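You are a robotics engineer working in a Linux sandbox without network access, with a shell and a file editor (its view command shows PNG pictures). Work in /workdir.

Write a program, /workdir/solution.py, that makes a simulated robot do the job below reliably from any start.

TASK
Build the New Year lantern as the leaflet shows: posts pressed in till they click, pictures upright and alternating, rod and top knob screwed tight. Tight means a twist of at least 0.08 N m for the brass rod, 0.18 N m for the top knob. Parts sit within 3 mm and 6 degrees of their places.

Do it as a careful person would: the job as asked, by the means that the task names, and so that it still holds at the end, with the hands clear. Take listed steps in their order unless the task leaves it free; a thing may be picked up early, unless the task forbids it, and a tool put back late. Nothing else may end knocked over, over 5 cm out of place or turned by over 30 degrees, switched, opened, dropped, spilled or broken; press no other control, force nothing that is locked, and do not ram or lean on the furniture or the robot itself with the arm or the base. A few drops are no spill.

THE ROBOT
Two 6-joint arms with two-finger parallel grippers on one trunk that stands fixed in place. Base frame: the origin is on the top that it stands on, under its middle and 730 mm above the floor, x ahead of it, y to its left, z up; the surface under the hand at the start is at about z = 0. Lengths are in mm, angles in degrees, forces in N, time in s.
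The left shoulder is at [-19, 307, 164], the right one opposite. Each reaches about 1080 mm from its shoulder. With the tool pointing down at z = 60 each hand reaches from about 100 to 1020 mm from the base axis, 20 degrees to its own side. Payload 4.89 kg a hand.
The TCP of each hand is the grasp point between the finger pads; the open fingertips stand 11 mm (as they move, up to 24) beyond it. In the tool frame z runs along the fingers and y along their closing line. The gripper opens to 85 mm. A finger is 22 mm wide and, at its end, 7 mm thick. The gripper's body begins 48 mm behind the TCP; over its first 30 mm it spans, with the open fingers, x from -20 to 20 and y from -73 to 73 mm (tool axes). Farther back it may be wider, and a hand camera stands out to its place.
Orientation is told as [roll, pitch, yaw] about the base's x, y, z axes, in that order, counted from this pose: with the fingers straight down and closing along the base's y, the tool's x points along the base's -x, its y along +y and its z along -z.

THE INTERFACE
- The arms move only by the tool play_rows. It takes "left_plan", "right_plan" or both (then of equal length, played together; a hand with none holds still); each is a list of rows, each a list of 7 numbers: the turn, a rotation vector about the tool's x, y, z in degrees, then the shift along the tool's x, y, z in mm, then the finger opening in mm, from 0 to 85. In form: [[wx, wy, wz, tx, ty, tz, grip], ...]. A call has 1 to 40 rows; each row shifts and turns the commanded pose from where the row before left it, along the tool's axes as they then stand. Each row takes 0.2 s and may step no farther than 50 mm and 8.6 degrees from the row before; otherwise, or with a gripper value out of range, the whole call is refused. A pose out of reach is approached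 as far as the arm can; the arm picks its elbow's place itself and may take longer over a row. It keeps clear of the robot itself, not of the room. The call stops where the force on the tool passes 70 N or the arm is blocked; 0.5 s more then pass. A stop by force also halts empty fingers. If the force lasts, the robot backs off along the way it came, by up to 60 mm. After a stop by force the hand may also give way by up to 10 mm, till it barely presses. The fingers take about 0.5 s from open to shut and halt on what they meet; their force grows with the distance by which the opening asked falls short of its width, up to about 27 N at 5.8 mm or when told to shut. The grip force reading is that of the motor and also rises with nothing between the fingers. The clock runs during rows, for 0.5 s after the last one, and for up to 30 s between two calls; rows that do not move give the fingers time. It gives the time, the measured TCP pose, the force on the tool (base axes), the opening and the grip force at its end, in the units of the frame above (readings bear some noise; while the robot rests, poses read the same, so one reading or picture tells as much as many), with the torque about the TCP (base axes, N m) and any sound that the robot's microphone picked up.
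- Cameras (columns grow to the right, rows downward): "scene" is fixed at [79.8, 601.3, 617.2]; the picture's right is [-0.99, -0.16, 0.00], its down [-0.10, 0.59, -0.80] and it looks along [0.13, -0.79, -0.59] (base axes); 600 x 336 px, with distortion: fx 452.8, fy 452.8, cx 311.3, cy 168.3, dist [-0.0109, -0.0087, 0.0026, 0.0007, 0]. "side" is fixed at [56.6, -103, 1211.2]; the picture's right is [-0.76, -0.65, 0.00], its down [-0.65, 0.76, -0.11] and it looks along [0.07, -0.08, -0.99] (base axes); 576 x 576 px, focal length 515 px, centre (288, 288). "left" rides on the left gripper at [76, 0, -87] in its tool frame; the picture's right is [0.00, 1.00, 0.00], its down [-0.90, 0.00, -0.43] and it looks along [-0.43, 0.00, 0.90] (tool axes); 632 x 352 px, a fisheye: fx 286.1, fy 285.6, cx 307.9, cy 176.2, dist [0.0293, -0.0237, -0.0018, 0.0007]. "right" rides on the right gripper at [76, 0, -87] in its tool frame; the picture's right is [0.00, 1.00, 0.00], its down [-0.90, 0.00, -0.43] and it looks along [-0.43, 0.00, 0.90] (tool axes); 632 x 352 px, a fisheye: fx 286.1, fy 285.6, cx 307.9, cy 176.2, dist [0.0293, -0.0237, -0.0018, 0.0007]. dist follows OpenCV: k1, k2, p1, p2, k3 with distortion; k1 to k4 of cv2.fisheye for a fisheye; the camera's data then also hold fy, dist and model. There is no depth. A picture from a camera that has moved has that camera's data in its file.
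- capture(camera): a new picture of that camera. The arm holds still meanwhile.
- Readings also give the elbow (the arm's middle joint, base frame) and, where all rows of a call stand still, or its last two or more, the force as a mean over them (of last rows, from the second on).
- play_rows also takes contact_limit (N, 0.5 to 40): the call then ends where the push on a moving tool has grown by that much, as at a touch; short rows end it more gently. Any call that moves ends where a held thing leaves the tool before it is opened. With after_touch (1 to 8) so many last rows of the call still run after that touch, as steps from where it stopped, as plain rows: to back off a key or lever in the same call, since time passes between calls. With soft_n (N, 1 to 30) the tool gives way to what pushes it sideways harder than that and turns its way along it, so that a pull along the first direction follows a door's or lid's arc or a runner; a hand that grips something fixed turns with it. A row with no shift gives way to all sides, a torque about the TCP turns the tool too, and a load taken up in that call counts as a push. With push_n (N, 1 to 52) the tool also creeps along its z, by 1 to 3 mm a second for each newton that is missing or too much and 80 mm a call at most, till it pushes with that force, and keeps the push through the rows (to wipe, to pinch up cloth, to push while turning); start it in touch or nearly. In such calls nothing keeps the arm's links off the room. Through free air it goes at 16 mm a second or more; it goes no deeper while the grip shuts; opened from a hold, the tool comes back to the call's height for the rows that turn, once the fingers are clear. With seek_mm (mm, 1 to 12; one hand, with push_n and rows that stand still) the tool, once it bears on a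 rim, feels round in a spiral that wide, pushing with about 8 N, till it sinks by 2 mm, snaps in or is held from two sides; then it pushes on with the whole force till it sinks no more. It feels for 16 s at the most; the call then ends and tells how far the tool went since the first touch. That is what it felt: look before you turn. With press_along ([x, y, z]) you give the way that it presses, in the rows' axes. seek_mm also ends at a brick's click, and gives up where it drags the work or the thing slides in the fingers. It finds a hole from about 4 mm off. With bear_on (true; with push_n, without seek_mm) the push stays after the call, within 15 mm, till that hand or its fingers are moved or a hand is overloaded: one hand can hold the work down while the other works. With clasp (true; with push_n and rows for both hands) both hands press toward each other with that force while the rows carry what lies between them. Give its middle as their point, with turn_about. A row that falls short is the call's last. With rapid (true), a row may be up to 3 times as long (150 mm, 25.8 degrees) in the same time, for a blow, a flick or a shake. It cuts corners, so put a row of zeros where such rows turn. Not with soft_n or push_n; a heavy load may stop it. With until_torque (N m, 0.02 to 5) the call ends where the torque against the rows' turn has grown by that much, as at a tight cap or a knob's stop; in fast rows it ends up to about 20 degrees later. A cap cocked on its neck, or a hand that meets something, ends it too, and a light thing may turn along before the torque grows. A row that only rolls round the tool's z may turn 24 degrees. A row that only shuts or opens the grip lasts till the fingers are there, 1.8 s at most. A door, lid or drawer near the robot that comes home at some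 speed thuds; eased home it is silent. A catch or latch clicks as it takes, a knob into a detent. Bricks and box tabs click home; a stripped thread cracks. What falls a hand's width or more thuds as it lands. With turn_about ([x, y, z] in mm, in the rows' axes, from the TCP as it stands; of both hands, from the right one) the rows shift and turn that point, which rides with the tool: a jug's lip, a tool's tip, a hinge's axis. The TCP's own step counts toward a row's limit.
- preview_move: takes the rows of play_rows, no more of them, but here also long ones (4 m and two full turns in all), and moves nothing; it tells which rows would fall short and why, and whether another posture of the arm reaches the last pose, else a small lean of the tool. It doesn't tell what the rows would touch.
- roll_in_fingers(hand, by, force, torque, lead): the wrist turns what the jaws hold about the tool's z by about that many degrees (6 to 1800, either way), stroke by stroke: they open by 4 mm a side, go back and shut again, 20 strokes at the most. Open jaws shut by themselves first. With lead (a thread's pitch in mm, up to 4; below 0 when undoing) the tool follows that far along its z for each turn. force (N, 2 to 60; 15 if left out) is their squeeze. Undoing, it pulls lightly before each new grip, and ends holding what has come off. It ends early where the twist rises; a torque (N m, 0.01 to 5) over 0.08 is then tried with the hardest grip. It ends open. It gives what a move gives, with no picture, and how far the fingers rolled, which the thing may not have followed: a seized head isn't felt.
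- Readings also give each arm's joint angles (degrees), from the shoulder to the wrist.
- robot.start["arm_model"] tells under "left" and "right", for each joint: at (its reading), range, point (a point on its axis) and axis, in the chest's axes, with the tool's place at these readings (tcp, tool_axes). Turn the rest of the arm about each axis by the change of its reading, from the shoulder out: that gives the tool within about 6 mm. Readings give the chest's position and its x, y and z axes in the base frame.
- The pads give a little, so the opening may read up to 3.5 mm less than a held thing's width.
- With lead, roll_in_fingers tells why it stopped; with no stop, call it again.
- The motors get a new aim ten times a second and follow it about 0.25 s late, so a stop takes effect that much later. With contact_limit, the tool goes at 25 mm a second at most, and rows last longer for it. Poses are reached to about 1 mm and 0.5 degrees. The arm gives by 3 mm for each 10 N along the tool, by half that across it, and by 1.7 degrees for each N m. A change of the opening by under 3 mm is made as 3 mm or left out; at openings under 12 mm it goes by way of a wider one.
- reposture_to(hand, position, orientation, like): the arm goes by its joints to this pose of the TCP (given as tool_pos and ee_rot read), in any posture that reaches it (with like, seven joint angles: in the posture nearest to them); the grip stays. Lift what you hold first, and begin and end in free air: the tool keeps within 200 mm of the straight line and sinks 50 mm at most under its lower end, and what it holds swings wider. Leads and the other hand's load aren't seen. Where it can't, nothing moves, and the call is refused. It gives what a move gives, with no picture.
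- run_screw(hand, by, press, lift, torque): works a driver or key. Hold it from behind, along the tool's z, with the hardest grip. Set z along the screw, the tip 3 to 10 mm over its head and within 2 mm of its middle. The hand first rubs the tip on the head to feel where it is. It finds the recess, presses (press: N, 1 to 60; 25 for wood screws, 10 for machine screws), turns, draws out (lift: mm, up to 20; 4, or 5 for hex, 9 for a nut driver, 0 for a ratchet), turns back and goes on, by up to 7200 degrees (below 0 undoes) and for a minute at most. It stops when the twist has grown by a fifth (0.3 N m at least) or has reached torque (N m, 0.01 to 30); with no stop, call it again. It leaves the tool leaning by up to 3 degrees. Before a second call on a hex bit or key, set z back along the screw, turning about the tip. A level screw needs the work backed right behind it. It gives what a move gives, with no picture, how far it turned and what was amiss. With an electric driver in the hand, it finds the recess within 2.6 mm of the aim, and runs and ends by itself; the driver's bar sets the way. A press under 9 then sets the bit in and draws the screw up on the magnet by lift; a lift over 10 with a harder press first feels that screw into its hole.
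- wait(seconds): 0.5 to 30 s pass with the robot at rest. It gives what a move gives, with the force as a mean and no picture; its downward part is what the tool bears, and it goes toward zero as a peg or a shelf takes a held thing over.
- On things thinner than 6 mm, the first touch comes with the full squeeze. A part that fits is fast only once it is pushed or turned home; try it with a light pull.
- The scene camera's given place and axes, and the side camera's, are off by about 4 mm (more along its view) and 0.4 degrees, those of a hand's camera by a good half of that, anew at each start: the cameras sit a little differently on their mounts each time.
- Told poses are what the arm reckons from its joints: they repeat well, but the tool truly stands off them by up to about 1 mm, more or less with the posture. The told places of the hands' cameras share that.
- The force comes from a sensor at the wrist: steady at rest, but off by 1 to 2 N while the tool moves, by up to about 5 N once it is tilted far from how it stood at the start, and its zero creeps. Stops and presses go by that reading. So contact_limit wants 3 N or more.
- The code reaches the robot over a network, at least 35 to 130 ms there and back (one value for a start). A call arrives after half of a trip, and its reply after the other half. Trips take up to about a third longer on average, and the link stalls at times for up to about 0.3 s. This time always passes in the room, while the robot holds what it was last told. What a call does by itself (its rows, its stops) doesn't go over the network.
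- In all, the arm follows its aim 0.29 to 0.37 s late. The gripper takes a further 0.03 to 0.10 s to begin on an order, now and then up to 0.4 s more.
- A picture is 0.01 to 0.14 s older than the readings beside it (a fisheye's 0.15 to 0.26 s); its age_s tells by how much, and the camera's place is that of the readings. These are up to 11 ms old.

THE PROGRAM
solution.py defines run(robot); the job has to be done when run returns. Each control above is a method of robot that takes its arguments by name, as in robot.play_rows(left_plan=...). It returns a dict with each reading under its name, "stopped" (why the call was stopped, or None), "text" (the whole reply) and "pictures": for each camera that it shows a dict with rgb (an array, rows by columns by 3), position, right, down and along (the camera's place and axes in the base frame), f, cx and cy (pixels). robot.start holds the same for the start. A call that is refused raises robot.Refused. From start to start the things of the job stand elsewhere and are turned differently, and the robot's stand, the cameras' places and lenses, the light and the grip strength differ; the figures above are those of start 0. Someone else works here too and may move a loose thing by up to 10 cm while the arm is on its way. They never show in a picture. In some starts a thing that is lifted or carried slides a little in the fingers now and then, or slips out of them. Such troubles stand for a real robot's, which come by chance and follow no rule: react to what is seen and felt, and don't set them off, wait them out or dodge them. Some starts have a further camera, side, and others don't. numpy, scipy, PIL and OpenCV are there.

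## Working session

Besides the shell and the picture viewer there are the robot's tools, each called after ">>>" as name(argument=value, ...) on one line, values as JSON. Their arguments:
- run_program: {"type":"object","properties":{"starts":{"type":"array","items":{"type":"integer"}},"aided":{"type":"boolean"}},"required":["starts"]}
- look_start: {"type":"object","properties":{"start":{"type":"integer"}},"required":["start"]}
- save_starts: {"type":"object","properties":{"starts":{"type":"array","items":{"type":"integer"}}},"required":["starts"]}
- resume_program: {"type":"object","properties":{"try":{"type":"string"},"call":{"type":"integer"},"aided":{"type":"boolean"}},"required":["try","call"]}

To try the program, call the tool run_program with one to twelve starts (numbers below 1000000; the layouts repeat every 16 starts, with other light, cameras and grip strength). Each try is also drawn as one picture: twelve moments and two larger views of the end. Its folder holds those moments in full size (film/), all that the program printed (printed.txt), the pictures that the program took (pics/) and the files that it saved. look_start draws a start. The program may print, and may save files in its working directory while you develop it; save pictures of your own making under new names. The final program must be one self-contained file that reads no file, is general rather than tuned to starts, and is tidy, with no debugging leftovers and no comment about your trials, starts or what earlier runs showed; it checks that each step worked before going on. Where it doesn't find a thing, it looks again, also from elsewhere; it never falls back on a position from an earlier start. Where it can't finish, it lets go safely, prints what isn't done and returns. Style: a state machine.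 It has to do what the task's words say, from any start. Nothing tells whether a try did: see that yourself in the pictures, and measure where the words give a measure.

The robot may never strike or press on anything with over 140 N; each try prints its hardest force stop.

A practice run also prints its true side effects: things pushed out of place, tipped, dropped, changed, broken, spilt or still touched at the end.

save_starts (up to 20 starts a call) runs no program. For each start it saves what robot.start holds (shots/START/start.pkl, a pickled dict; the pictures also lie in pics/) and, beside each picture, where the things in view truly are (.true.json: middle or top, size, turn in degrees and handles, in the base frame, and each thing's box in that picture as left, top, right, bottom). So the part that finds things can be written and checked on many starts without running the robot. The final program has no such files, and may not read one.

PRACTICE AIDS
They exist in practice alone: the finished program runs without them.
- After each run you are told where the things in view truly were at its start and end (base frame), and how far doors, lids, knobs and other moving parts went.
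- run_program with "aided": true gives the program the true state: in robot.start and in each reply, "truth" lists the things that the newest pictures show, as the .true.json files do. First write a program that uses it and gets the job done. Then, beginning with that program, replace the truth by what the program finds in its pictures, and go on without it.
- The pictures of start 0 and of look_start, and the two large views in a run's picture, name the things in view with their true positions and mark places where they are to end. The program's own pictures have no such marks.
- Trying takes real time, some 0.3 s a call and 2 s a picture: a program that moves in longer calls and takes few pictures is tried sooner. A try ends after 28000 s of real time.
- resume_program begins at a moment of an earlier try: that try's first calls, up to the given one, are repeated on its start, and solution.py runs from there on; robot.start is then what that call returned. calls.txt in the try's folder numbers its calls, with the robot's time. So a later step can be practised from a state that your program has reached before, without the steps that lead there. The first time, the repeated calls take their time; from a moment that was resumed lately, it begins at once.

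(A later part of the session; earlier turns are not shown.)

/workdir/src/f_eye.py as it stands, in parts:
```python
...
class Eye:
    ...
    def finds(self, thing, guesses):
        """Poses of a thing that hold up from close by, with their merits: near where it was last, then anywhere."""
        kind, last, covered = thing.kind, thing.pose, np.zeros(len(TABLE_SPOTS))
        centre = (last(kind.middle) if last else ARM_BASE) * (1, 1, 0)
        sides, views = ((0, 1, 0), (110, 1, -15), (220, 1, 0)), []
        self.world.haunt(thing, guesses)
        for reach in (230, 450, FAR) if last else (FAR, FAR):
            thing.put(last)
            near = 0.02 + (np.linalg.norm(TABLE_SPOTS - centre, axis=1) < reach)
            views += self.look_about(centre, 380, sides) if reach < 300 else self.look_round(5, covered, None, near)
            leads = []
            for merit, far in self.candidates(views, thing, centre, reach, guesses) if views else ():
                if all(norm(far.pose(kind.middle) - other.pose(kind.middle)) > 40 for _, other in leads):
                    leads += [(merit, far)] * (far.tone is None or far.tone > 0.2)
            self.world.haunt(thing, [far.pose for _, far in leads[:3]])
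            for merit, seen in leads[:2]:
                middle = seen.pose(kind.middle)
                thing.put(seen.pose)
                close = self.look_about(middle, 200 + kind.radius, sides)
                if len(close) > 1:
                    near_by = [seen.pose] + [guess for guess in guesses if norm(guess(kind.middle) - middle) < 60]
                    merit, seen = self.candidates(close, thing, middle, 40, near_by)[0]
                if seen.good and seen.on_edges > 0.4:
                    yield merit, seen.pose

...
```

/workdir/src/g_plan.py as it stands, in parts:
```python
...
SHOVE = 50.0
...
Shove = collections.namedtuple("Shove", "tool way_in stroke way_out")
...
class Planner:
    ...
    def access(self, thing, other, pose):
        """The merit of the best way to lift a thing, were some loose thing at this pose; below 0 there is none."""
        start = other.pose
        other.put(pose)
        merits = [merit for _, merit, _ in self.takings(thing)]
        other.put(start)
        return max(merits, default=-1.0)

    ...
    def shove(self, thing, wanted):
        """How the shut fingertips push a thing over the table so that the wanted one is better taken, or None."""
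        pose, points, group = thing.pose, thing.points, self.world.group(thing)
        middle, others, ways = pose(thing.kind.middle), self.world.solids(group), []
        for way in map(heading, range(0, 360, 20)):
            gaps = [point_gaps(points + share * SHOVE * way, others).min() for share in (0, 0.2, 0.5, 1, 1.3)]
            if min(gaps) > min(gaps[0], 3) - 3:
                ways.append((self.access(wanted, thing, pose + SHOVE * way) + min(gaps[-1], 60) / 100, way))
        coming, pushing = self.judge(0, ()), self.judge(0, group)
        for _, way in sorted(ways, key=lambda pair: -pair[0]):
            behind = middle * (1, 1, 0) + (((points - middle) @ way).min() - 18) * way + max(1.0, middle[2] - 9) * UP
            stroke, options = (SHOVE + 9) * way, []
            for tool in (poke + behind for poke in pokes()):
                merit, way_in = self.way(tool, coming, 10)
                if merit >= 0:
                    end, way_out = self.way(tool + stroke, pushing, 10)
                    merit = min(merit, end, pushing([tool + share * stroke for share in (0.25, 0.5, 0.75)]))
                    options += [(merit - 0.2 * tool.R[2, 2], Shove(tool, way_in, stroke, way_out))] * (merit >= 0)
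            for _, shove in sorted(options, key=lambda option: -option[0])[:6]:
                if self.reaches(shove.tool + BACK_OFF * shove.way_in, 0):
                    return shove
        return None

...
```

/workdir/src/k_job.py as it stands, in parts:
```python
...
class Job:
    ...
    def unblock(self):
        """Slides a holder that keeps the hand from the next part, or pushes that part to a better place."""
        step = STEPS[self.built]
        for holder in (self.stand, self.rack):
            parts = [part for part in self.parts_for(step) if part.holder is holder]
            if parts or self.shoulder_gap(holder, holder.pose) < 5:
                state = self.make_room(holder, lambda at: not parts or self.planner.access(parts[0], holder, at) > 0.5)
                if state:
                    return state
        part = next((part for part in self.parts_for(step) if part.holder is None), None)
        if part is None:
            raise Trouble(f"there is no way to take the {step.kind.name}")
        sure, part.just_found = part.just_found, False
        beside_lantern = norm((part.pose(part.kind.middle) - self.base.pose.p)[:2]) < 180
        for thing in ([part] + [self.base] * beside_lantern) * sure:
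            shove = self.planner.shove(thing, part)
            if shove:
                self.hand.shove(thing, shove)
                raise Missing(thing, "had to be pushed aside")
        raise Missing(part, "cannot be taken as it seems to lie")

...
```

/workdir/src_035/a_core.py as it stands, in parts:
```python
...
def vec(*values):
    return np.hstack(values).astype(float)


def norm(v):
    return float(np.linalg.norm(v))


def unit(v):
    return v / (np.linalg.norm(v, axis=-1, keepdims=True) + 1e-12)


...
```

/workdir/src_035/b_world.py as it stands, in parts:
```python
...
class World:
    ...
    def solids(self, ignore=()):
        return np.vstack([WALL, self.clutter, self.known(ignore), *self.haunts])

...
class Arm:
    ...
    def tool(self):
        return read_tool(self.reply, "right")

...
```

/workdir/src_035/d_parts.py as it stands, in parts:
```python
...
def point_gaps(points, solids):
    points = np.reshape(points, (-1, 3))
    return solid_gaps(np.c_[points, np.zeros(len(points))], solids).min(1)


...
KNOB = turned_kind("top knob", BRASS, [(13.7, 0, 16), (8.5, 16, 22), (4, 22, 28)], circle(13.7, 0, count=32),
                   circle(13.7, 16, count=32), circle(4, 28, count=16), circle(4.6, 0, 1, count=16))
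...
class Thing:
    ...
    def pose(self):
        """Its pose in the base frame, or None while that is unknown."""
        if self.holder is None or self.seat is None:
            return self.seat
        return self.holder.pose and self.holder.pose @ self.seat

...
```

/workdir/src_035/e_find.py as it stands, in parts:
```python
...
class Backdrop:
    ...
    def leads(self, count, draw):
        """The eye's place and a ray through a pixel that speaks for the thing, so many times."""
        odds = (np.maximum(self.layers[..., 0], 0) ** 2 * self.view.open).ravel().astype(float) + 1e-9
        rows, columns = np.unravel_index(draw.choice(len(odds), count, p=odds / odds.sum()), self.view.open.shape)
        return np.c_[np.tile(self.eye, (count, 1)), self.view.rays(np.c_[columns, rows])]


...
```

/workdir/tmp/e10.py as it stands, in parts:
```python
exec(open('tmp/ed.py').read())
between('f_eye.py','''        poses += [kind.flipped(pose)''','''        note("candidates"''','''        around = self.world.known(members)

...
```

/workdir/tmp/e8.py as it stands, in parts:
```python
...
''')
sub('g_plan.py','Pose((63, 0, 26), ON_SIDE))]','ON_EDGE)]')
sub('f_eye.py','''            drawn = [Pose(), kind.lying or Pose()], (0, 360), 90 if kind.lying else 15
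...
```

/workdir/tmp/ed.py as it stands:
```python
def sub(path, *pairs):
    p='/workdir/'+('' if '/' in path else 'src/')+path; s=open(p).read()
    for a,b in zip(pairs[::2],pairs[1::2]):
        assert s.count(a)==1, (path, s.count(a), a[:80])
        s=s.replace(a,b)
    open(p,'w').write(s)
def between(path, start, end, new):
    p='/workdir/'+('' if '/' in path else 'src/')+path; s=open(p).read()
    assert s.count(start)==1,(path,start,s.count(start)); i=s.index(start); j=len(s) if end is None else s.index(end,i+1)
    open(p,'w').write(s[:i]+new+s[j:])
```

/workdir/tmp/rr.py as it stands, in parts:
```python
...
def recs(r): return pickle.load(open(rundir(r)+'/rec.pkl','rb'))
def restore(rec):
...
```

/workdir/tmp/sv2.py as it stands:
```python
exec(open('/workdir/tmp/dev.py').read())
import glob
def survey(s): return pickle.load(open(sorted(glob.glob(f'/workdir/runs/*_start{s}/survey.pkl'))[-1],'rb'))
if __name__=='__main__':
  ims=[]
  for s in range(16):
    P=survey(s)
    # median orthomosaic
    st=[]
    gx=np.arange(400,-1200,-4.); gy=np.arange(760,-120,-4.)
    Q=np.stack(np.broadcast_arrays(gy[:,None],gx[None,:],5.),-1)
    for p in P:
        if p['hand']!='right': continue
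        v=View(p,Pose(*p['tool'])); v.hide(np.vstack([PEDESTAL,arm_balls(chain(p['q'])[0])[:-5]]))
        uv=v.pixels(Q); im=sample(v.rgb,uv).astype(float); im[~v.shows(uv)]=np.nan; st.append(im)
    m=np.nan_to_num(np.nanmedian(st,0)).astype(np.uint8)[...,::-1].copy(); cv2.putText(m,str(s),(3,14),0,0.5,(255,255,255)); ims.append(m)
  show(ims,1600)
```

```bash
cd /workdir && cat src/b_world.py; cat tmp/rr.py; cat mkr.sh; cat ex/sab.py
```

```text
# ---------------------------------------------------------------- what is in the way

def solid(xy, top, radius=0.0, half=(0.0, 0.0), yaw=0.0, bottom=-50.0):
    """An upright solid whose footprint is a box with rounded corners."""
    return np.array([[xy[0], xy[1], *heading(yaw)[:2], half[0], half[1], radius, bottom, top]], float)


def solid_gaps(balls, solids):
    """Distance from each ball to each solid."""
    dx, dy = balls[:, :1] - solids[:, 0], balls[:, 1:2] - solids[:, 1]
    u = np.abs(dx * solids[:, 2] + dy * solids[:, 3]) - solids[:, 4]
    v = np.abs(dy * solids[:, 2] - dx * solids[:, 3]) - solids[:, 5]
    side = np.hypot(np.maximum(u, 0), np.maximum(v, 0)) + np.minimum(np.maximum(u, v), 0) - solids[:, 6]
    height = np.maximum(solids[:, 7] - balls[:, 2:3], balls[:, 2:3] - solids[:, 8])
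    outside = np.hypot(np.maximum(side, 0), np.maximum(height, 0))
    return outside + np.minimum(np.maximum(side, height), 0) - balls[:, 3:]


def cover(points, eye, solids, grown):
    """For each point, the share of its way to the eye that lies behind solids."""
    cos, sin, radius = solids[:, 2], solids[:, 3], solids[:, 6] + grown
    x, y, way = points[:, :1] - solids[:, 0], points[:, 1:2] - solids[:, 1], (eye - points + 1e-7).T[:, :, None]
    square, lead = way[0] ** 2 + way[1] ** 2, x * way[0] + y * way[1]
    root = lead ** 2 - square * (x ** 2 + y ** 2 - (np.hypot(solids[:, 4], solids[:, 5]) + radius) ** 2)
    enter, leave = ((-lead + sign * np.sqrt(np.maximum(root, 0))) / square for sign in (-1, 1))
    for at, by, half in ((x * cos + y * sin, way[0] * cos + way[1] * sin, solids[:, 4] + radius),
                         (y * cos - x * sin, way[1] * cos - way[0] * sin, solids[:, 5] + radius),
                         (points[:, 2:] - solids[:, 7:].mean(1), way[2], np.ptp(solids[:, 7:], axis=1) / 2 + grown)):
        enter = np.maximum(enter, -at / by - half / np.abs(by))
        leave = np.minimum(leave, -at / by + half / np.abs(by))
    return np.where((leave > np.maximum(enter, 0)) & (enter < 1), leave, 0).max(1, initial=0)


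def hidden(points, eye, solids, grown=-0.15):
    return cover(points, eye, solids, grown) > 0


MAST = np.vstack([beads((0, 0, 30), (0, 0, 60), 62, 2), beads((-80, 0, 90), (50, 0, 90), 45, 4),
                  beads((0, 0, 100), (-190, 0, 1100), 45, 22)])
PEDESTAL = beads(ARM_BASE - 150 * UP, ARM_BASE, SHOULDER_RADIUS, 4)
WRIST_GUARD = np.array([[0, 0, -242, 77], [0, 0, -190, 75], [0, 0, -140, 57], [82, 0, -101, 28]], float)
NO_BALLS, NO_SOLIDS = np.zeros((0, 4)), np.zeros((0, 9))
WALL = solid((1260, 0), 2000, half=(500, 3000))
SHOULDER_SPARE = 10.0  # the shoulder keeps to its circle, so it needs this much less room than the links
UNSEEN_TABLE = solid((400, -400), 280, half=(600, 1200))


class World:
    """The job's things, whatever else stands on the table, and the robot's parts that keep still."""

    def __init__(self):
        self.things = []
        self.haunts = []  # solids for the places where a thing that is being searched for may be
        self.clutter = UNSEEN_TABLE
        self.fixed = MAST

    def group(self, thing):
        """A thing and all that it holds."""
        return [thing] + [rider for other in self.things if other.holder is thing for rider in self.group(other)]

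    def known(self, ignore=()):
        return np.vstack([NO_SOLIDS] + [thing.solids() for thing in self.things if thing.pose and thing not in ignore])

    def haunt(self, thing, poses):
        for pose in poses:
            thing.put(pose)
            self.haunts += [member.solids() for member in self.group(thing)]

    def solids(self, ignore=()):
        return np.vstack([WALL, self.clutter, self.known(ignore), *self.haunts])

    def swing_range(self, swing, ignore=()):
        """How far the shoulder can swing to either side of this angle before it comes near a thing."""
        angles = np.arange(JOINT_LOW[0], JOINT_HIGH[0] + 1)
        balls = np.array([vec(ARM_BASE + SHOULDER_OUT * heading(angle + 90), SHOULDER_RADIUS) for angle in angles])
        gaps = solid_gaps(balls, self.known(ignore)).min(1, initial=100) + SHOULDER_SPARE
        barred = angles[gaps < min(TRAVEL_ROOM[1], np.interp(swing, angles, gaps) - 1.5)]
        return barred[barred < swing].max(initial=-180), barred[barred > swing].min(initial=180)

    def room(self, opening, load=NO_BALLS, ignore=()):
        """A function of the joint angles that gives three gaps: the hand's, the arm's, and the robot's to itself."""
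        hand, solids = hand_balls(opening), self.solids(ignore)
        body = hand[:len(HAND_BODY)]
        guard = np.vstack([WRIST_GUARD, body[:-2], hand[len(HAND_BODY)::3], load])
        carried = np.vstack([hand, load])

        def gaps(q):
            if q is None:
                return np.full(3, -math.inf)
            points, tool = chain(q)
            arm, front, low = arm_balls(points), placed(tool, guard), placed(tool, body)
            near = solids[solid_gaps(vec(tool((0, 0, -60)), 290)[None], solids)[0] < 0]
            ahead = placed(tool, carried)
            return vec(solid_gaps(ahead, near).min(initial=60), (solid_gaps(arm, solids).min(1) + SHOULDER_SPARE * (np.arange(len(arm)) < 6)).min(),
                       min(ball_gap(np.vstack([arm, front]), self.fixed) + 5,
                           ball_gap(front, np.vstack([PEDESTAL, arm[:13]])) + 2,
                           (arm[:, 2] - arm[:, 3]).min(), (low[:, 2] - low[:, 3]).min(),
                           8 * (ahead[:, 2] - ahead[:, 3]).min() + 20))

        return gaps

    def room_holding(self, thing, seat, opening):
        """The same while the hand holds a thing, if any, at this seat in the tool frame."""
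        if thing is None:
            return self.room(opening)
        group, into_hand = self.group(thing), seat @ thing.pose.inverse()
        load = np.vstack([(into_hand @ member.pose)(member.kind.skin) for member in group])
        return self.room(opening, np.c_[load, np.ones(len(load))], group)


# ---------------------------------------------------------------- moving the arms

ROW_MM, ROW_DEG = 45.0, 8.0
TRAVEL_ROOM = vec(22, 11, 4)


def eased(count):
    """Shares from 0 to 1 whose first and last steps are shorter than those in between."""
    steps = np.minimum(1.0, np.minimum(np.arange(count) + 1, count - np.arange(count)) / 3)
    return np.cumsum(steps) / steps.sum()


def joint_steps(a, b, mm, degrees):
    """How many even steps keep the tool's steps from joints a to b within these sizes."""
    poses = [tool_at(a + (b - a) * s) for s in np.linspace(0, 1, 9)]
    gaps = np.array([p.gap_to(n) for p, n in zip(poses, poses[1:])]).max(0) * 8
    return max(1, math.ceil(max(gaps[0] / mm, gaps[1] / degrees)))


def rising(q, by, along=UP):
    """Joint waypoints that take the tool straight on by so much."""
    return [joints_for(tool_at(q) + step * along) for step in np.linspace(0, by, math.ceil(by / 70) + 1)[1:]]


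def find_route(start, goal, room, tries=400):
    """Joint waypoints from start to goal that leave room, or None. Less room will do near the two ends."""
    ends = [(tool_at(q).p, room(q) - 1) for q in (start, goal)]
    draw = np.random.default_rng(1)

    def free(q, growth):
        place = tool_at(q).p
        need = np.min([TRAVEL_ROOM] + [gaps + growth * max(0, norm(place - p) - 25) for p, gaps in ends], 0)
        return np.all(room(q) >= need)

    def clear(a, b, growth):
        shares = np.linspace(0, 1, joint_steps(a, b, 16, 4) + 1)[1:]
        return all(free(a + (b - a) * s, growth) for s in draw.permutation(shares))

    tall = lambda q: vec(q[0], -5, 0, 80, 75, 90, q[6])
    level = ends[1][0][2] - ends[0][0][2]
    options = [[]] + [rising(start, by + max(level, 0)) + rising(goal, by + max(-level, 0))[::-1]
                      for by in (0, 40, 90, 150, 220, 300)]
    options += [rising(start, out) + [tall(start), tall(goal)] + rising(goal, back)[::-1]
                for out, back in itertools.product((150, 60, 0), repeat=2)]
    for growth in (vec(0.12, 0, 0), 0.0):
        for via in options:
            if all(q is not None for q in via):
                legs = [(a, b) for a, b in zip([start] + via, via + [goal]) if np.abs(a - b).max() > 0.02]
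                if all(clear(a, b, growth) for a, b in legs):
                    return [b for _, b in legs]
    return explore(start, goal, functools.partial(clear, growth=0.0), draw, tries)


def explore(start, goal, clear, draw, tries):
    """Grows a tree of short clear legs from both ends till they meet, then cuts the corners."""
    trees = [[[start]], [[goal]]]
    nearest = lambda tree, q: min(tree, key=lambda path: norm(path[-1] - q))
    for attempt in range(tries):
        mine, other = trees[attempt % 2], trees[1 - attempt % 2]
        aim = draw.uniform(JOINT_LOW, JOINT_HIGH) * 0.6 + 0.4 * (start + goal) / 2
        path = nearest(mine, aim)
        q = path[-1] + unit(aim - path[-1]) * draw.uniform(8, 40)
        if joints_for(tool_at(q)) is None or norm(joints_for(tool_at(q)) - q) > 1 or not clear(path[-1], q):
            continue
        mine.append(path + [q])
        if clear(q, nearest(other, q)[-1]):
            whole = (mine[-1] + nearest(other, q)[::-1])[::1 - 2 * (attempt % 2)]
            kept = [0]
            while kept[-1] < len(whole) - 1:
                kept.append(next(k for k in range(len(whole) - 1, kept[-1], -1)
                                 if k == kept[-1] + 1 or clear(whole[kept[-1]], whole[k])))
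            return [whole[k] for k in kept[1:]]
    return None


def read_tool(reply, hand):
    axes = Rotation.from_euler("xyz", reply[hand + "_ee_rot"], degrees=True).as_matrix()
    return Pose(reply[hand + "_tool_pos"], axes @ TOOL_DOWN)


def mirrored(pose):
    return Pose(MIRROR @ pose.p, MIRROR @ pose.R @ MIRROR)


def left_arm_balls(q):
    points, tool = chain(q)
    return np.vstack([PEDESTAL, arm_balls(points), placed(tool, hand_balls(85)[::2])]) * (1, -1, 1, 1)


class Arm:
    """Drives the right arm along paths that are checked against the world."""

    def __init__(self, robot, world):
        self.robot, self.world = robot, world
        self.reply = robot.start
        self.aim = self.tool
        self.opening = min(self.gap, 85.0)
        self.held, self.grip, self.least_gap = None, None, 0.0
        self.snapped = False

    @property
    def tool(self):
        return read_tool(self.reply, "right")

    pose = tool

    @property
    def joints(self):
        return vec(self.reply["right_joint angles"])

    @property
    def gap(self):
        return float(self.reply["right_finger_gap"])

    @property
    def force(self):
        return vec(self.reply["right_contact_force"])

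    def room(self):
        return self.world.room_holding(self.held, self.held and self.held.seat, max(self.opening, self.gap))

    def reposture(self, hand, q):
        """Moves either arm by its joints, through free air."""
        tool = mirrored(tool_at(q)) if hand == "left" else tool_at(q)
        angles = Rotation.from_matrix(tool.R @ TOOL_DOWN).as_euler("xyz", degrees=True)
        self.reply = self.robot.reposture_to(hand=hand, position=tool.p.tolist(), orientation=angles.tolist(),
                                             like=q.tolist())
        self.aim = self.tool if hand == "right" else self.aim

    def rows_through(self, poses):
        rows, last = [], self.aim
        for pose in poses:
            step = last.inverse() @ pose
            rows.append([*map(float, rotvec_of(step.R)), *map(float, step.p), float(self.opening)])
            last = pose
        return rows

    def play(self, poses, **options):
        """Plays rows through these poses; tells whether the tool got to the last one."""
        for first in range(0, len(poses), 40):
            part = poses[first:first + 40]
            self.reply = self.robot.play_rows(right_plan=self.rows_through(part), **options)
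            self.snapped |= "heard: snap" in self.reply["text"]
            note("play", self)
            if self.held and self.gap < self.least_gap:
                thing, self.held, self.aim = self.held, None, self.tool
                thing.put(thing.pose - thing.points[:, 2].min() * UP)
                self.set_fingers(self.grip.opening)
                raise Missing(thing, "slipped out of the fingers")
            off, twisted = self.tool.gap_to(part[-1])
            arrived = not self.reply["stopped"] and off < 2.5 + 0.02 * self.aim.gap_to(part[-1])[0] and twisted < 2
            self.aim = part[-1].towards(self.tool, 0.3) if arrived and "push_n" not in options else self.tool
            if not arrived:
                return False
        return True

    def line(self, goal, mm=ROW_MM, degrees=ROW_DEG, **options):
        off, twisted = self.aim.gap_to(goal)
        count = max(1, math.ceil(max(off / mm, twisted / degrees)))
        return self.play([self.aim.towards(goal, s) for s in eased(count + 2 * (count > 1))], **options)

    def shift(self, by, mm=ROW_MM, **options):
        return self.line(self.aim + by, mm, **options)

    def ease(self, goal):
        """Goes to a near pose slowly, and no farther than to a touch."""
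        if not self.line(goal, 5, 2, contact_limit=7):
            raise Trouble("something is in the way")

    def settle(self, goal, within=0.4):
        """Goes to a near pose, and again till the reading agrees with it sideways."""
        self.ease(goal)
        for attempt in range(3):
            if norm((self.tool.p - goal.p)[:2]) < within * (1 + attempt / 2):
                return
            self.play([goal + 1.5 * UP, goal])

    def set_fingers(self, opening):
        self.opening = float(np.clip(opening, 0, 85))
        self.play([self.aim] * 2)

    def follow(self, waypoints):
        poses = []
        for a, b in zip([self.joints] + waypoints, waypoints):
            count = joint_steps(a, b, ROW_MM - 4, ROW_DEG - 0.6)
            poses += [tool_at(a + (b - a) * s) for s in eased(count + 2 * (count > 1))]
        return self.play(poses)

    def travel(self, goal):
        q = joints_for(goal)
        waypoints = None if q is None else find_route(self.joints, q, self.room())
        if waypoints is None:
            raise Trouble("no clear way for the arm")
        if not self.follow(waypoints):
            raise Trouble("the arm did not get through")
exec(open('/workdir/tmp/off.py').read())
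import json
def rundir(r): return f'/workdir/runs/{r}' if glob.glob(f'/workdir/runs/{r}') else sorted(glob.glob(f'/workdir/runs/{r}*'))[-1]
def recs(r): return pickle.load(open(rundir(r)+'/rec.pkl','rb'))
def restore(rec):
    class F: start=pickle.load(open('/workdir/shots/2/start.pkl','rb'))
    job=Job(F); W=job.world
    e=Rotation.from_matrix(rec['tool'][1]@TOOL_DOWN).as_euler('xyz',degrees=True)
    job.arm.reply=dict(F.start,**{'right_tool_pos':rec['tool'][0],'right_ee_rot':e,'right_joint angles':rec['q'],'right_finger_gap':rec['gap']}); job.arm.aim=job.arm.tool; job.arm.opening=rec['opening']
    for t,(h,s) in zip(W.things,rec['things']):
        t.holder=None if h is None else job.arm if h=='arm' else W.things[h]; t.seat=s and Pose(*s)
        if h=='arm': job.arm.held=t
    W.clutter,W.fixed,job.table_edge=rec['clutter'],rec['fixed'],rec['edge']; job.tracks=rec.get('tracks',NO_SOLIDS); job.homes={W.things[k]:Pose(*p) for k,p in (rec['home'] or {}).items()}; job.eye.mount=Pose(*rec['mount'])
    return job
def picture(r,n,hand='right'):
    caps=[int(l.split()[0]) for l in open(rundir(r)+'/calls.txt') if 'capture' in l]; fs=sorted((f[:-4] for f in glob.glob(rundir(r)+'/pics/*.png') if '/000_' not in f),key=lambda f:int(f.split('/')[-1].split('_')[0]))
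    f=fs[len(fs)-len(caps)+caps.index(n)]; j=json.load(open(f+'.json')); j['rgb']=cv2.imread(f+'.png')[...,::-1].copy(); return j
def recview(r,rec):
    v=View(picture(r,rec['pic']),Pose(*rec['tool']),rec['gap'],Pose(*rec['mount'])); v.hide(np.vstack([MAST,arm_bulk(rec['q'])])); return v
def overlay(r,rec,scale=2,alone=None,**k):
    job=restore(rec); th=job.world.things[rec['thing']]; v=recview(r,rec)
    mem=[th] if (rec['tone'] is not None if alone is None else alone) else [m for m in job.world.group(th) if m.pose]
    return draw(v,job.eye.shape_of(mem),Pose(*rec['pose']),scale,label=f"{rec['pic']} {th.kind.name} {rec['q_edges']:.2f}",**k)
if sys.argv[0].endswith('rr.py'):
    r=sys.argv[1]; want=set(map(int,sys.argv[2:]))
    show([overlay(r,x) for x in recs(r) if x['thing'] is not None and x['pic'] in want],1600)
#!/bin/bash
# mkr.sh [extra-file]
cat src/[a-z]_*.py ex/dbg.py $1 > solution.py
python -m py_compile solution.py; date
SABOTAGE = {5: {('post', 2): 0.05, ('post', 6): 0.5}, 6: {('blossom pane', 1): 0.05, ('bamboo pane', 2): 0.4}, 11: {('rod', 1): 0.05, ('top knob', 1): 0.2},
            13: {('light ring', 1): 0.15, ('shade tube', 1): 0.1, ('crown', 1): 0.15, ('roof', 1): 0.1, ('jade ring', 1): 0.2},
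            14: {('post', 1): 0.15, ('blossom pane', 3): 0.15}, 15: {('post', 4): 0.95, ('bamboo pane', 3): 0.95}}
```

```bash
cd /workdir && python - <<'E'
exec(open('tmp/ed.py').read())
sub('g_plan.py','''                    options += [(merit - 0.2 * tool.R[2, 2], Shove(tool, way_in, stroke, way_out))] * (merit >= 0)
''','''                if merit >= 0:
                    options.append((merit - 0.2 * tool.R[2, 2], Shove(tool, way_in, stroke, way_out)))
''')
sub('f_eye.py','''                if all(norm(far.pose(kind.middle) - other.pose(kind.middle)) > 40 for _, other in leads):
                    leads += [(merit, far)] * (far.tone is None or far.tone > 0.2)
''','''                apart = all(norm(far.pose(kind.middle) - other.pose(kind.middle)) > 40 for _, other in leads)
                if apart and (far.tone is None or far.tone > 0.2):
                    leads.append((merit, far))
''')
E
grep -n '\] \* ' src/*.py | grep -v 'np\.' | head -40; cat src/a_core.py | sed -n 1,120p
```

```text
src/b_world.py:28:    for at, by, half in ((x * cos + y * sin, way[0] * cos + way[1] * sin, solids[:, 4] + radius),
src/b_world.py:29:                         (y * cos - x * sin, way[1] * cos - way[0] * sin, solids[:, 5] + radius),
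src/b_world.py:292:        self.play([self.aim] * 2)
src/c_view.py:62:                           int(1.08 * self.focal[0] * math.asin(size)) + 1, 0, -1)
src/c_view.py:72:        return local[..., :2] * (angle * self.distortion(angle) / out)[..., None] * self.focal + self.centre
src/c_view.py:164:    spots = pixels[:, None] + offsets[:, None] * normals[:, None]
src/c_view.py:186:    return pixels + offset[:, None] * normals, normals, weight, offset
src/e_find.py:138:    places = leads[:, :3] + leads[:, 3:] * ((heights + anchors[:, 2] - leads[:, 2]) / leads[:, 5])[:, None] - anchors
src/f_eye.py:213:        for variant in [rest] * bool(rest) + [free] * (not kind.resting(free)):
src/f_eye.py:230:            drawn = [Pose(), kind.lying or Pose()] + [ON_EDGE] * (kind in PANES), (0, 360), 90 if kind.lying else 15
src/h_hand.py:173:                arm.play([arm.aim] * 8, push_n=push)
src/k_job.py:99:        undone += ["a post has not clicked"] * bool(self.unpressed)
src/k_job.py:199:        rests = [(Pose(), kind.radius, (pose.yaw,))] * (kind not in PANES)
src/k_job.py:200:        rests += [(kind.lying, kind.height / 2, range(0, 360, 30))] * bool(kind.lying and pose.tilt > 15)
src/k_job.py:361:        for group in [[part] for part in strays] + [shelved] * bool(shelved):
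src/k_job.py:389:        for thing in ([part] + [self.base] * beside_lantern) * sure:
"""Builds the New Year lantern with the right arm, guided by its hand camera.

Lengths are in mm, angles in degrees, forces in N; places are in the robot's base frame.
"""
import collections
import functools
import heapq
import itertools
import math

import cv2
import numpy as np
from scipy import ndimage
from scipy.spatial.transform import Rotation

# ---------------------------------------------------------------- small geometry

UP = np.array([0.0, 0.0, 1.0])
TOOL_DOWN = np.diag([-1.0, 1.0, -1.0])
MIRROR = np.diag([1.0, -1.0, 1.0])


def vec(*values):
    return np.hstack(values).astype(float)


def norm(v):
    return float(np.linalg.norm(v))


def unit(v):
    return v / (np.linalg.norm(v, axis=-1, keepdims=True) + 1e-12)


def wrap(angle, period=360.0):
    return (angle + period / 2) % period - period / 2


def heading(angle):
    return vec(math.cos(math.radians(angle)), math.sin(math.radians(angle)), 0)


def bearing(v):
    return math.degrees(math.atan2(v[1], v[0]))


def turn(rotvec):
    return Rotation.from_rotvec(rotvec, degrees=True).as_matrix()


def rotvec_of(matrix):
    return Rotation.from_matrix(matrix).as_rotvec(degrees=True)


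def yawed(angle):
    return turn(UP * angle)


def tool_axes(yaw, lean=0.0):
    """Tool axes: the camera sits on the side opposite to yaw; a positive lean lowers it, a negative one raises it."""
    return yawed(yaw) @ turn([0, -lean, 0]) @ TOOL_DOWN


class Pose:
    """A rigid placement: position p and axes R."""

    def __init__(self, p=(0, 0, 0), R=np.eye(3)):
        self.p, self.R = np.array(p, float), np.array(R, float)

    def __matmul__(self, other):
        return Pose(self.p + self.R @ other.p, self.R @ other.R)

    def __call__(self, points):
        return np.asarray(points, float) @ self.R.T + self.p

    def __add__(self, shift):
        return Pose(self.p + shift, self.R)

    def __sub__(self, shift):
        return Pose(self.p - shift, self.R)

    def inverse(self):
        return Pose(-self.R.T @ self.p, self.R.T)

    def towards(self, other, share):
        return Pose(self.p + share * (other.p - self.p), self.R @ turn(share * rotvec_of(self.R.T @ other.R)))

    def gap_to(self, other):
        return norm(other.p - self.p), norm(rotvec_of(self.R.T @ other.R))

    @property
    def yaw(self):
        return bearing(self.R[:, 0])

    @property
    def tilt(self):
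        return math.degrees(math.acos(np.clip(self.R[2, 2], -1, 1)))


def flat(xy, yaw=0.0, z=0.0):
    return Pose(vec(xy[:2], z), yawed(yaw))


class Trouble(Exception):
    """A step did not work; the state machine decides whether to try again."""


class Missing(Trouble):
    """A thing is not where it was thought to be, and has to be searched for."""

    def __init__(self, thing, how="is not where it was"):
        super().__init__(f"the {thing.kind.name} {how}")
        self.thing = thing


# ---------------------------------------------------------------- the arm's shape

ARM_BASE = vec(60, -420, 164)
SHOULDER_OUT, FOREARM_IN, WRIST_OUT = 138.0, 131.0, 127.0
UPPER_ARM, FOREARM, WRIST_LINK, HAND = 425.0, 392.0, 100.0, 242.0
```

```bash
cd /workdir && cat tmp/off.py tmp/mock.py ex/dbg.py
```

```text
__name__='x'
exec(open('/workdir/tmp/sv2.py').read())
import time
LOG=[]
def note(*a): LOG.append(a)
class FR:
    def __init__(s,st,P):
        s.start=pickle.load(open(f'/workdir/shots/{st}/start.pkl','rb')); p=P[-1]; s.start['right_joint angles']=list(p['q']); s.start['left_joint angles']=list(p['ql'])
def mkview(p):
    v=View(p,Pose(*p['tool']),85,CAMERA_MOUNT); v.hide(np.vstack([MAST,arm_bulk(p['q']),arm_bulk(p['ql'])*(1,-1,1,1)])); return v
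def truth(P):
    T={}
    for p in P:
        for t in p['truth']: T[(t['name'],tuple(t['centre']))]=t
    return list(T.values())
def stock(s,fresh=False):
    import os
    P=survey(s); job=Job(FR(s,P)); job.world.fixed=np.vstack([MAST,left_arm_balls(P[-1]['ql'])]); f=f'/workdir/tmp/stock{s}.pkl'
    if fresh or not os.path.exists(f):
        job.views=[mkview(p) for p in P]; job.take_stock(); pickle.dump(([(t.seat.p,t.seat.R) if t.seat else None for t in job.world.things],job.world.clutter,job.table_edge),open(f,'wb'))
    else:
        seats,job.world.clutter,job.table_edge=pickle.load(open(f,'rb'))
        for t,q in zip(job.world.things,seats): t.seat=q and Pose(*q)
    return job,P
def mapimg(job,label='',k=0.25,extra=()):
    im=np.full((220,400,3),255,np.uint8); px=lambda x,y:(int((420-y)*k),int((780-x)*k))
    def dr(sol,col,fill):
        for x,y,c,s_,hx,hy,r,lo,hi in sol:
            if r>0: cv2.circle(im,px(x,y),max(1,int(r*k)),col(hi),fill)
            else:
                pts=np.array([px(x+a*hx*c-b*hy*s_,y+a*hx*s_+b*hy*c) for a,b in ((1,1),(1,-1),(-1,-1),(-1,1))])
                cv2.fillPoly(im,[pts],col(hi)) if fill<0 else cv2.polylines(im,[pts],True,col(hi))
    dr(job.world.clutter,lambda h:(int(max(0,230-h*.7)),)*3,-1); dr(job.world.known(),lambda h:(0,0,200) if h>80 else (200,80,0),1)
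    for e in extra: dr(e,lambda h:(0,170,0),1)
    cv2.circle(im,px(60,-420),int(222*k),(0,160,255)); cv2.circle(im,px(60,-420),int(84*k),(0,160,255),-1); cv2.putText(im,label,(3,14),0,0.5,(0,0,255),2); cv2.rectangle(im,(0,0),(399,219),(0,0,0)); return im
exec(open('/workdir/tmp/off.py').read())
import traceback
class Mock:
    Refused=KeyError
    def __init__(s,job,q,ql):
        s.job=job; s.q=vec(q); s.tool=tool_at(s.q); s.ql=ql; s.gap=85.; s.t=0; s.calls=0; s.start=job.arm.robot.start; s.width=0; s.worst=vec(99,99,99)
    def reply(s,stopped=None,text=''):
        e=Rotation.from_matrix(s.tool.R@TOOL_DOWN).as_euler('xyz',degrees=True)
        return {'right_tool_pos':s.tool.p,'right_ee_rot':e,'right_joint angles':s.q,'left_joint angles':s.ql,'right_finger_gap':s.gap,'right_contact_force':[0,0,0],'stopped':stopped,'text':text,'t':s.t}
    def play_rows(s,right_plan,**o):
        s.calls+=1; s.t+=0.5
        for r in right_plan:
            assert norm(r[:3])<=8.6 and norm(r[3:6])<=50,r
            s.tool=s.tool@Pose(r[3:6],turn(r[:3])); s.t+=0.2; q=joints_for(s.tool)
            if q is None: print('   !! unreachable',np.round(s.tool.p))
            else: s.q=q
            if r[6]>s.width: s.width=0
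            s.gap=max(r[6],s.width)
        return s.reply(text='heard: snap' if 'contact_limit' in o else '')
    def roll_in_fingers(s,**k):
        s.gap=s.width+8; s.tool=s.tool-8*UP; s.q=joints_for(s.tool); return s.reply('the twist rose to the torque asked for')
def mocked(s):
    job,P=stock(s); m=Mock(job,vec(np.clip(P[0]['q'][0],-160,40),P[-1]['q'][1:]*0+(-5,0,80,75,90,0)),P[-1]['ql']); job.arm.robot=m; job.arm.reply=m.reply(); job.arm.aim=job.arm.tool
    job.eye.snap=lambda *a:1
    job.eye.measure=lambda *a,**k:True
    job.eye.calibrate=lambda base: job.eye.look_about(base.pose((0, 0, BASE_TOP)), 190, ((0, 1, 0), (80, 1.6, 0), (160, 1, -20), (240, 1, 0), (240, 1.2, -55), (300, 1.05, 25), (40, 1.2, -50)))
    f0=job.arm.set_fingers; c0=job.hand.close_on
    def close_on(thing,grip,way): m.next=grip.width; c0(thing,grip,way)
    def set_fingers(o):
        if getattr(m,'next',0): m.width,m.next=m.next,0
        f0(o)
    job.hand.gauge=lambda p:None; job.hand.close_on=close_on; job.arm.set_fingers=set_fingers
    return job,m
def mock(s,verbose=False,until=None,hook=None):
    job,m=mocked(s)
    state=job.clear_rack; t0=time.process_time(); out=[]; LOG.clear(); base0=job.base.pose; rack0=job.rack.pose; n=0; img=None
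    while state and n<400:
        n+=1; t=time.process_time(); name=state.__name__; verbose and print(name,flush=True); r0=job.rack.pose; s0=job.stand.pose
        try: state=state()
        except Trouble as e:
            out.append(f'TROUBLE in {name}: {e}')
            if verbose: traceback.print_exc()
            break
        dt=time.process_time()-t
        if state==job.fetch:
            e=job.errand; out.append(f'{e.part.kind.name[:2]}{e.move.merit*10:.0f}' if e.place.holder is job.base else f'PARK:{e.part.kind.name[:4]}>{e.place.holder.kind.name if e.place.holder else "table"}{e.move.merit*10:.0f}')
        if job.rack.pose is not r0: out.append(f'rack{np.round(job.rack.pose.gap_to(rack0))}')
        if job.stand.pose is not s0: out.append(f'stand')
        if name=='calibrate': out.append(f'base{np.round(job.base.pose.gap_to(base0))}'); img=mapimg(job,str(s))
        if dt>8: out.append(f'({name} {dt:.0f}s)')
        if hook: state=hook(job,state,m,out) or state
        if until and job.built>=until: break
    if job.astray(): out.append('ASTRAY')
    print(s,f'cpu {time.process_time()-t0:.0f} robot {m.t:.0f} calls {m.calls}',' '.join(out),flush=True)
    return job,(img if img is not None else mapimg(job,str(s)))
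if sys.argv[1:] and sys.argv[0].endswith('mock.py'):
    for s in map(int,sys.argv[1:]): cv2.imwrite(f'/workdir/tmp/map{s}.png',mock(s)[1])


# ======== debugging hooks
import pickle, time, traceback, sys, os
np.set_printoptions(precision=1, suppress=True, linewidth=200)
D = dict(calls=0, truth=[], t=0, n=0, job=None, takes={})
NAMES = {'base': 'lantern base', 'crown': 'lantern crown', 'roof': 'lantern roof', 'rod': 'brass rod', 'post': 'lantern post'}
SABOTAGE = {}
class Spy:
    def __init__(s, robot): s._r = robot; s.start = robot.start; s.Refused = robot.Refused
    def __getattr__(s, name):
        f = getattr(s._r, name)
        def g(**k):
            if name == 'play_rows' and D.get('drop') is not None and len(k['right_plan']) > 4:
                rows = k['right_plan']; n = int(D.pop('drop') * (len(rows) - 3)); g0 = rows[0][6]; wide = min(85, D['job'].arm.gap + 14); say('  SABOTAGE row', n, 'of', len(rows))
                k['right_plan'] = rows[:n] + [row[:6] + [wide] for row in rows[n:n + 2]] + [[0] * 6 + [wide]] * 2 + [[0] * 6 + [g0]] * 3
            r = f(**k); D['calls'] += 1; D['t'] = r.get('t', D['t'])
            if name == 'capture': D['truth'] = r.get('truth', []); D['pic'] = D['calls']
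            return r
        return g
def dump(job):
    W = job.world; ix = lambda h: None if h is None else 'arm' if h is job.arm else W.things.index(h)
    return dict(things=[(ix(t.holder), t.seat and (t.seat.p, t.seat.R)) for t in W.things], tool=(job.arm.tool.p, job.arm.tool.R), q=job.arm.joints,
                mount=(job.eye.mount.p, job.eye.mount.R), clutter=W.clutter, fixed=W.fixed, edge=job.table_edge, tracks=job.tracks,
                home={W.things.index(h): (p.p, p.R) for h, p in job.homes.items()}, gap=job.arm.gap, opening=job.arm.opening, calls=D['calls'], truth=D['truth'])
LOGF = open('log.txt', 'w')
def say(*a): print(f"[{D['calls']} {D['t']:.0f}s]", *a, file=LOGF, flush=True)
def off_truth(thing, pose):
    c = pose((0, 0, thing.kind.height / 2)); T = [t for t in D['truth'] if t['name'] == NAMES.get(thing.kind.name, thing.kind.name)]
    if not T: return ''
    t = min(T, key=lambda t: norm(vec(t['centre']) - c)); per = 360 / thing.kind.fold if thing.kind.fold else 0
    return f"err {c - t['centre']} yaw {wrap(pose.yaw - t['yaw'], per) if per else 0:.0f} tilt {pose.tilt:.1f}/{t['tilt']}"
REC = []
def note(tag, *a):
    if tag == 'play':
        r = a[0].reply
        if r['stopped']: say('  stop:', r['stopped'][:110].replace('the force on the tool changed by as much as was asked', 'LIM').split('; the comm')[0], 'F', a[0].force, 'p', a[0].tool.p)
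        if 'heard' in r['text']: say('  ', r['text'][r['text'].index('heard'):][:40].split('\n')[0])
    elif tag == 'measure':
        thing, pose, on_edges, tone, views, shape, found = a
        say(f"  see {thing.kind.name} {'ok' if found else 'NO'} q {on_edges:.2f} tone {tone if tone is None else round(tone, 2)} moved {pose.p - thing.pose.p} {wrap(pose.yaw - thing.pose.yaw):.1f}", off_truth(thing, pose))
        REC.append(dict(dump(D['job']), thing=D['job'].world.things.index(thing), pose=(pose.p, pose.R), q_edges=on_edges, tone=tone, pic=D['pic'], state=D['state']))
    elif tag == 'candidates':
        thing, centre, reach, guesses, views, found = a
        for merit, seen in found[:3]:
            say(f"  cand {thing.kind.name} {merit:.2f} q {seen.on_edges:.2f} tone {seen.tone and round(seen.tone, 2)} at {seen.pose(thing.kind.middle)} z {seen.pose.R[:, 2]}", off_truth(thing, seen.pose))
        REC.append(dict(dump(D['job']), thing=None, state='cand', what=D['job'].world.things.index(thing), centre=centre, reach=reach, guesses=[(g.p, g.R) for g in guesses], views=[v.rec for v in views], found=[(m, (s.pose.p, s.pose.R), s.on_edges, s.tone) for m, s in found]))
    elif tag == 'calibrate': say('  calibrate q %.2f' % a[2], 'mount', a[3].p, np.round(rotvec_of(a[3].R) * 10) , off_truth(a[0], a[1]))
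    elif tag == 'grasp': say('  grasp', a[0].kind.name, 'gap', a[2].gap, 'F', a[2].force, 'off', a[2].tool.p - a[2].aim.p)
    elif tag == 'lower': say('  lower', a[0].tool.p - a[1].p, 'F', a[0].force)
    elif tag == 'screw': say('  screw', a[0].reply['stopped'], a[0].tool.p, {k: v for k, v in a[0].reply.items() if 'roll' in k or k in ('right_torque', 'right_finger_gap')})
    elif tag == 'stock': D.setdefault('stock', {})[a[0].kind.name] = f"{a[0].kind.name[:5]} {a[1].p[0]:.0f},{a[1].p[1]:.0f} {a[2]:.2f}"
    elif tag == 'site': say('  site', a[0], round(a[1], 2))
    elif tag == 'move':
        t = a[0].pose @ a[1].grip.tool; g = a[1].goal @ a[1].grip.tool
        say('  move', a[0].kind.name, a[0].pose.p, 'z', np.round(t.R[:, 2] * 10), 'to', a[1].goal.p, 'z', np.round(g.R[:, 2] * 10), 'merit %.2f' % a[1].merit, 'w', a[1].grip.width)
    elif tag == 'trouble':
        say('Trouble:', a[0])
        if not isinstance(a[0], Trouble): say(''.join(traceback.format_exception(a[0])))
    elif tag == 'check': say('  check', a[0].kind.name, a[1], '%.1f' % a[2])
    elif tag == 'state':
        D['job'], D['state'] = a[0], a[1].__name__
        if D.get('stock'): say('  stock', '; '.join(D.pop('stock').values()))
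        say(D['state'], f'cpu {time.process_time():.0f}')
        REC.append(dict(dump(a[0]), state=D['state'], thing=None))
    else: say('  ' + tag, *a)
_snap = Eye.snap
def snap(self, hand='right'):
    view = _snap(self, hand)
    view.rec = dict(pic=D['pic'], tool=(view.tool.p, view.tool.R), gap=self.arm.gap, q=self.arm.joints, mount=(self.mount.p, self.mount.R))
    return view
Eye.snap = snap
_take = Hand.take
def take(self, thing, grip, way_in):
    _take(self, thing, grip, way_in)
    name = thing.kind.name; n = D['takes'][name] = D['takes'].get(name, 0) + 1
    how = D['plan'].get((name, n))
    D['drop'] = how
Hand.take = take
_run = run
def run(robot):
    D['plan'] = SABOTAGE.get(int(os.getcwd().split('start')[-1]), {})
    try: _run(Spy(robot))
    except Exception: traceback.print_exc(file=sys.stdout)
    finally: pickle.dump(REC, open('rec.pkl', 'wb'))
```

```bash
cd /workdir && sed -i 's/beside_lantern = norm((part.pose(part.kind.middle) - self.base.pose.p)\[:2\]) < 180/beside_lantern = norm((part.pose(part.kind.middle) - self.base.pose.p)[:2]) < 180/' src/k_job.py && cat > tmp/t_shove.py <<'E'
import sys; sys.argv=['x']
exec(open('/workdir/tmp/rr.py').read())
R=recs('035_start17'); r=[x for x in R if x['state']=='unblock'][0]
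job=restore(r); part=job.loose[KNOB]
print(job.built, part.pose.p, part.pose.tilt, job.base.pose.p)
for thing in (part, job.base):
    t=time.process_time(); sh=job.planner.shove(thing,part); print(thing.kind.name,time.process_time()-t)
    if sh:
        print(sh.tool.p,sh.tool.R[:,2],sh.stroke,sh.way_in,sh.way_out)
        print('access after',job.planner.access(part,thing,thing.pose+unit(sh.stroke)*SHOVE))
E
python tmp/t_shove.py; for i in $(seq 0 15); do tail -n 1 tmp/snap$i.log | cut -c1-250; done
```

```text
18 [ 291.83847849 -358.68473358   13.7       ] 90.0 [ 418.01338651 -360.6043159     0.        ]
top knob 1.9315708619999998
[ 329.97246486 -399.14621969   28.335699  ] [ 0.          0.8480481  -0.52991926] [-45.19662214  37.92446897   0.        ] [-0.         -0.8480481   0.52991926] [-0.         -0.8480481   0.52991926]
access after -1.0
base 1.613655611
[ 398.56939194 -238.20943255   33.16098337] [-7.87187789e-17 -6.42787610e-01 -7.66044443e-01] [ 10.24524248 -58.10365743   0.        ] [0. 0. 1.] [0. 0. 1.]
access after -1.0
0 cpu 63 robot 841 calls 273 PARK:base>table12 (place_base 19s) base[586. 120.] PARK:rod>table12 ro12 li13 sh13 po12 po11 po12 po12 po10 po12 cr12 bl12 bl12 bl12 ba13 ba13 ba12 PARK:roof>table13 (next_step 10s) ro13 ja12 PARK:top >table12 to13
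1 cpu 57 robot 749 calls 255 rack[40. 80.] PARK:base>table13 (place_base 22s) base[40. 60.] ro13 li13 sh13 po12 po13 po12 po13 po13 po12 cr12 bl12 bl13 bl12 ba13 ba13 ba12 ro13 ja13 PARK:top >table10 to13 rack[12. 10.]
2 cpu 55 robot 677 calls 232 PARK:base>table13 (place_base 25s) base[ 65. 120.] ro13 li13 sh13 po12 po13 po12 po13 po13 po13 cr12 bl13 bl13 bl12 ba13 ba12 ba12 ro13 ja12 to13
8 cpu 101 robot 766 calls 262 rack[28. 50.] PARK:base>table13 (place_base 28s) base[50. 60.] ro13 li13 sh13 po12 po12 po13 po12 po13 po12 cr12 bl12 bl13 rack[39. 50.] bl11 ba13 ba12 ba12 ro13 ja13 PARK:top >table12 to13 rack[39. 10.] (tidy 27s)
9 cpu 74 robot 719 calls 242 PARK:base>table12 (place_base 30s) base[163. 180.] ro13 li13 sh12 po12 po13 po12 po13 po13 po12 cr12 bl13 bl13 bl12 ba13 ba13 ba12 ro13 ja13 PARK:top >table11 to13
10 cpu 149 robot 795 calls 275 rack[217.  60.] PARK:base>table13 (place_base 37s) base[ 35. 120.] ro13 li13 sh13 po12 po13 po12 po13 po13 po13 cr12 bl13 bl13 bl12 ba13 ba13 ba12 ro13 ja13 PARK:top >table12 to13 rack[106.  40.] (tidy 25s) rack[35. 20.
11 cpu 66 robot 705 calls 243 rack[96. 50.] PARK:base>table13 (place_base 31s) base[108.  60.] ro13 li13 sh13 po12 po13 po12 po13 po13 po13 cr12 bl13 bl13 bl12 ba13 ba13 ba12 ro13 ja13 to13 rack[11. 10.]
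12 cpu 66 robot 713 calls 250 rack[32.  0.] PARK:base>table12 (place_base 29s) base[181. 180.] ro13 li13 sh6 po12 po12 po13 po13 po13 po13 cr12 bl13 bl13 bl12 ba13 ba13 ba12 ro13 ja12 PARK:top >table12 to13 rack[16.  0.]
13 cpu 59 robot 736 calls 255 rack[96.  0.] PARK:base>table13 (place_base 24s) base[114. 120.] ro13 li13 sh11 po9 po13 po12 po13 po13 po12 cr12 bl13 bl13 bl12 ba13 ba12 ba12 ro13 ja12 PARK:top >table11 to13 rack[16.  0.]
14 cpu 62 robot 706 calls 252 rack[80.  0.] PARK:base>table12 (place_base 27s) base[126. 120.] ro12 li13 sh11 po12 po13 po12 po13 po13 po13 cr12 bl13 bl13 bl12 ba12 ba12 ba13 ro13 ja13 PARK:top >table12 to13 rack[16.  0.]
15 cpu 55 robot 678 calls 232 rack[112.   0.] (place_base 24s) base[0. 0.] ro13 li13 sh13 po12 po12 po13 po13 po13 po13 cr12 bl13 bl13 bl12 ba13 ba13 ba12 ro13 ja13 to13 rack[16.  0.]tail: cannot open 'tmp/snap5.log' for reading: No such file or directory
tail: cannot open 'tmp/snap6.log' for reading: No such file or directory
tail: cannot open 'tmp/snap7.log' for reading: No such file or directory
```

```bash
cd /workdir && cat > tmp/t_shove2.py <<'E'
import sys; sys.argv=['x']
exec(open('/workdir/tmp/rr.py').read())
R=recs('035_start17'); r=[x for x in R if x['state']=='unblock'][0]
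job=restore(r); part=job.loose[KNOB]; p=part.pose
print(np.round(p.R,2))
t=time.process_time()
for dx in range(160,-161,-20):
    print(f'{dx:5d}',''.join(' .' if point_gaps(part.points+vec(dx,dy,0),job.world.solids([part])).min()<0 else ' #' if (a:=job.planner.access(part,part,p+vec(dx,dy,0)))<0 else f'{min(9,a*10):2.0f}' for dy in range(160,-161,-20)))
print(time.process_time()-t)
E
python tmp/t_shove2.py
```

```text
[[ 0.   -0.27  0.96]
 [ 0.   -0.96 -0.27]
 [ 1.    0.    0.  ]]
  160  9 # # # . . . . . . . . . # # 9 9
  140  9 9 # # . . . . . . . . . . # # 9
  120  9 9 2 # . . . . . . . . . # # 3 8
  100  9 9 # . . . . . . . . . . # # 4 9
   80  9 9 7 # . . . . . . . . . # # 1 9
   60  9 9 # # # . . . . . . . # # # # 9
   40  9 9 # # # # . . . . . . # # # 8 9
   20  9 9 9 # # # # . # # # # # # # 9 9
    0  9 9 9 9 # # # # # # # # # # # 9 9
  -20  9 9 9 9 # # # # # # # # # # 8 9 9
  -40  9 9 # # # # # # # # # # # 9 9 9 9
  -60  . . # # # # # # # # # # 4 9 9 9 6
  -80  . . . # # # # # # # # 5 9 9 9 9 #
 -100  . . . # 1 # # # # # 3 9 9 9 9 9 #
 -120  . . # 2 # # # # 5 8 9 9 9 9 9 9 #
 -140  . . # 9 # # # # # # # 4 9 9 9 9 #
 -160  . # # # # # # # # # # # 5 7 9 9 9
6.362155113
```

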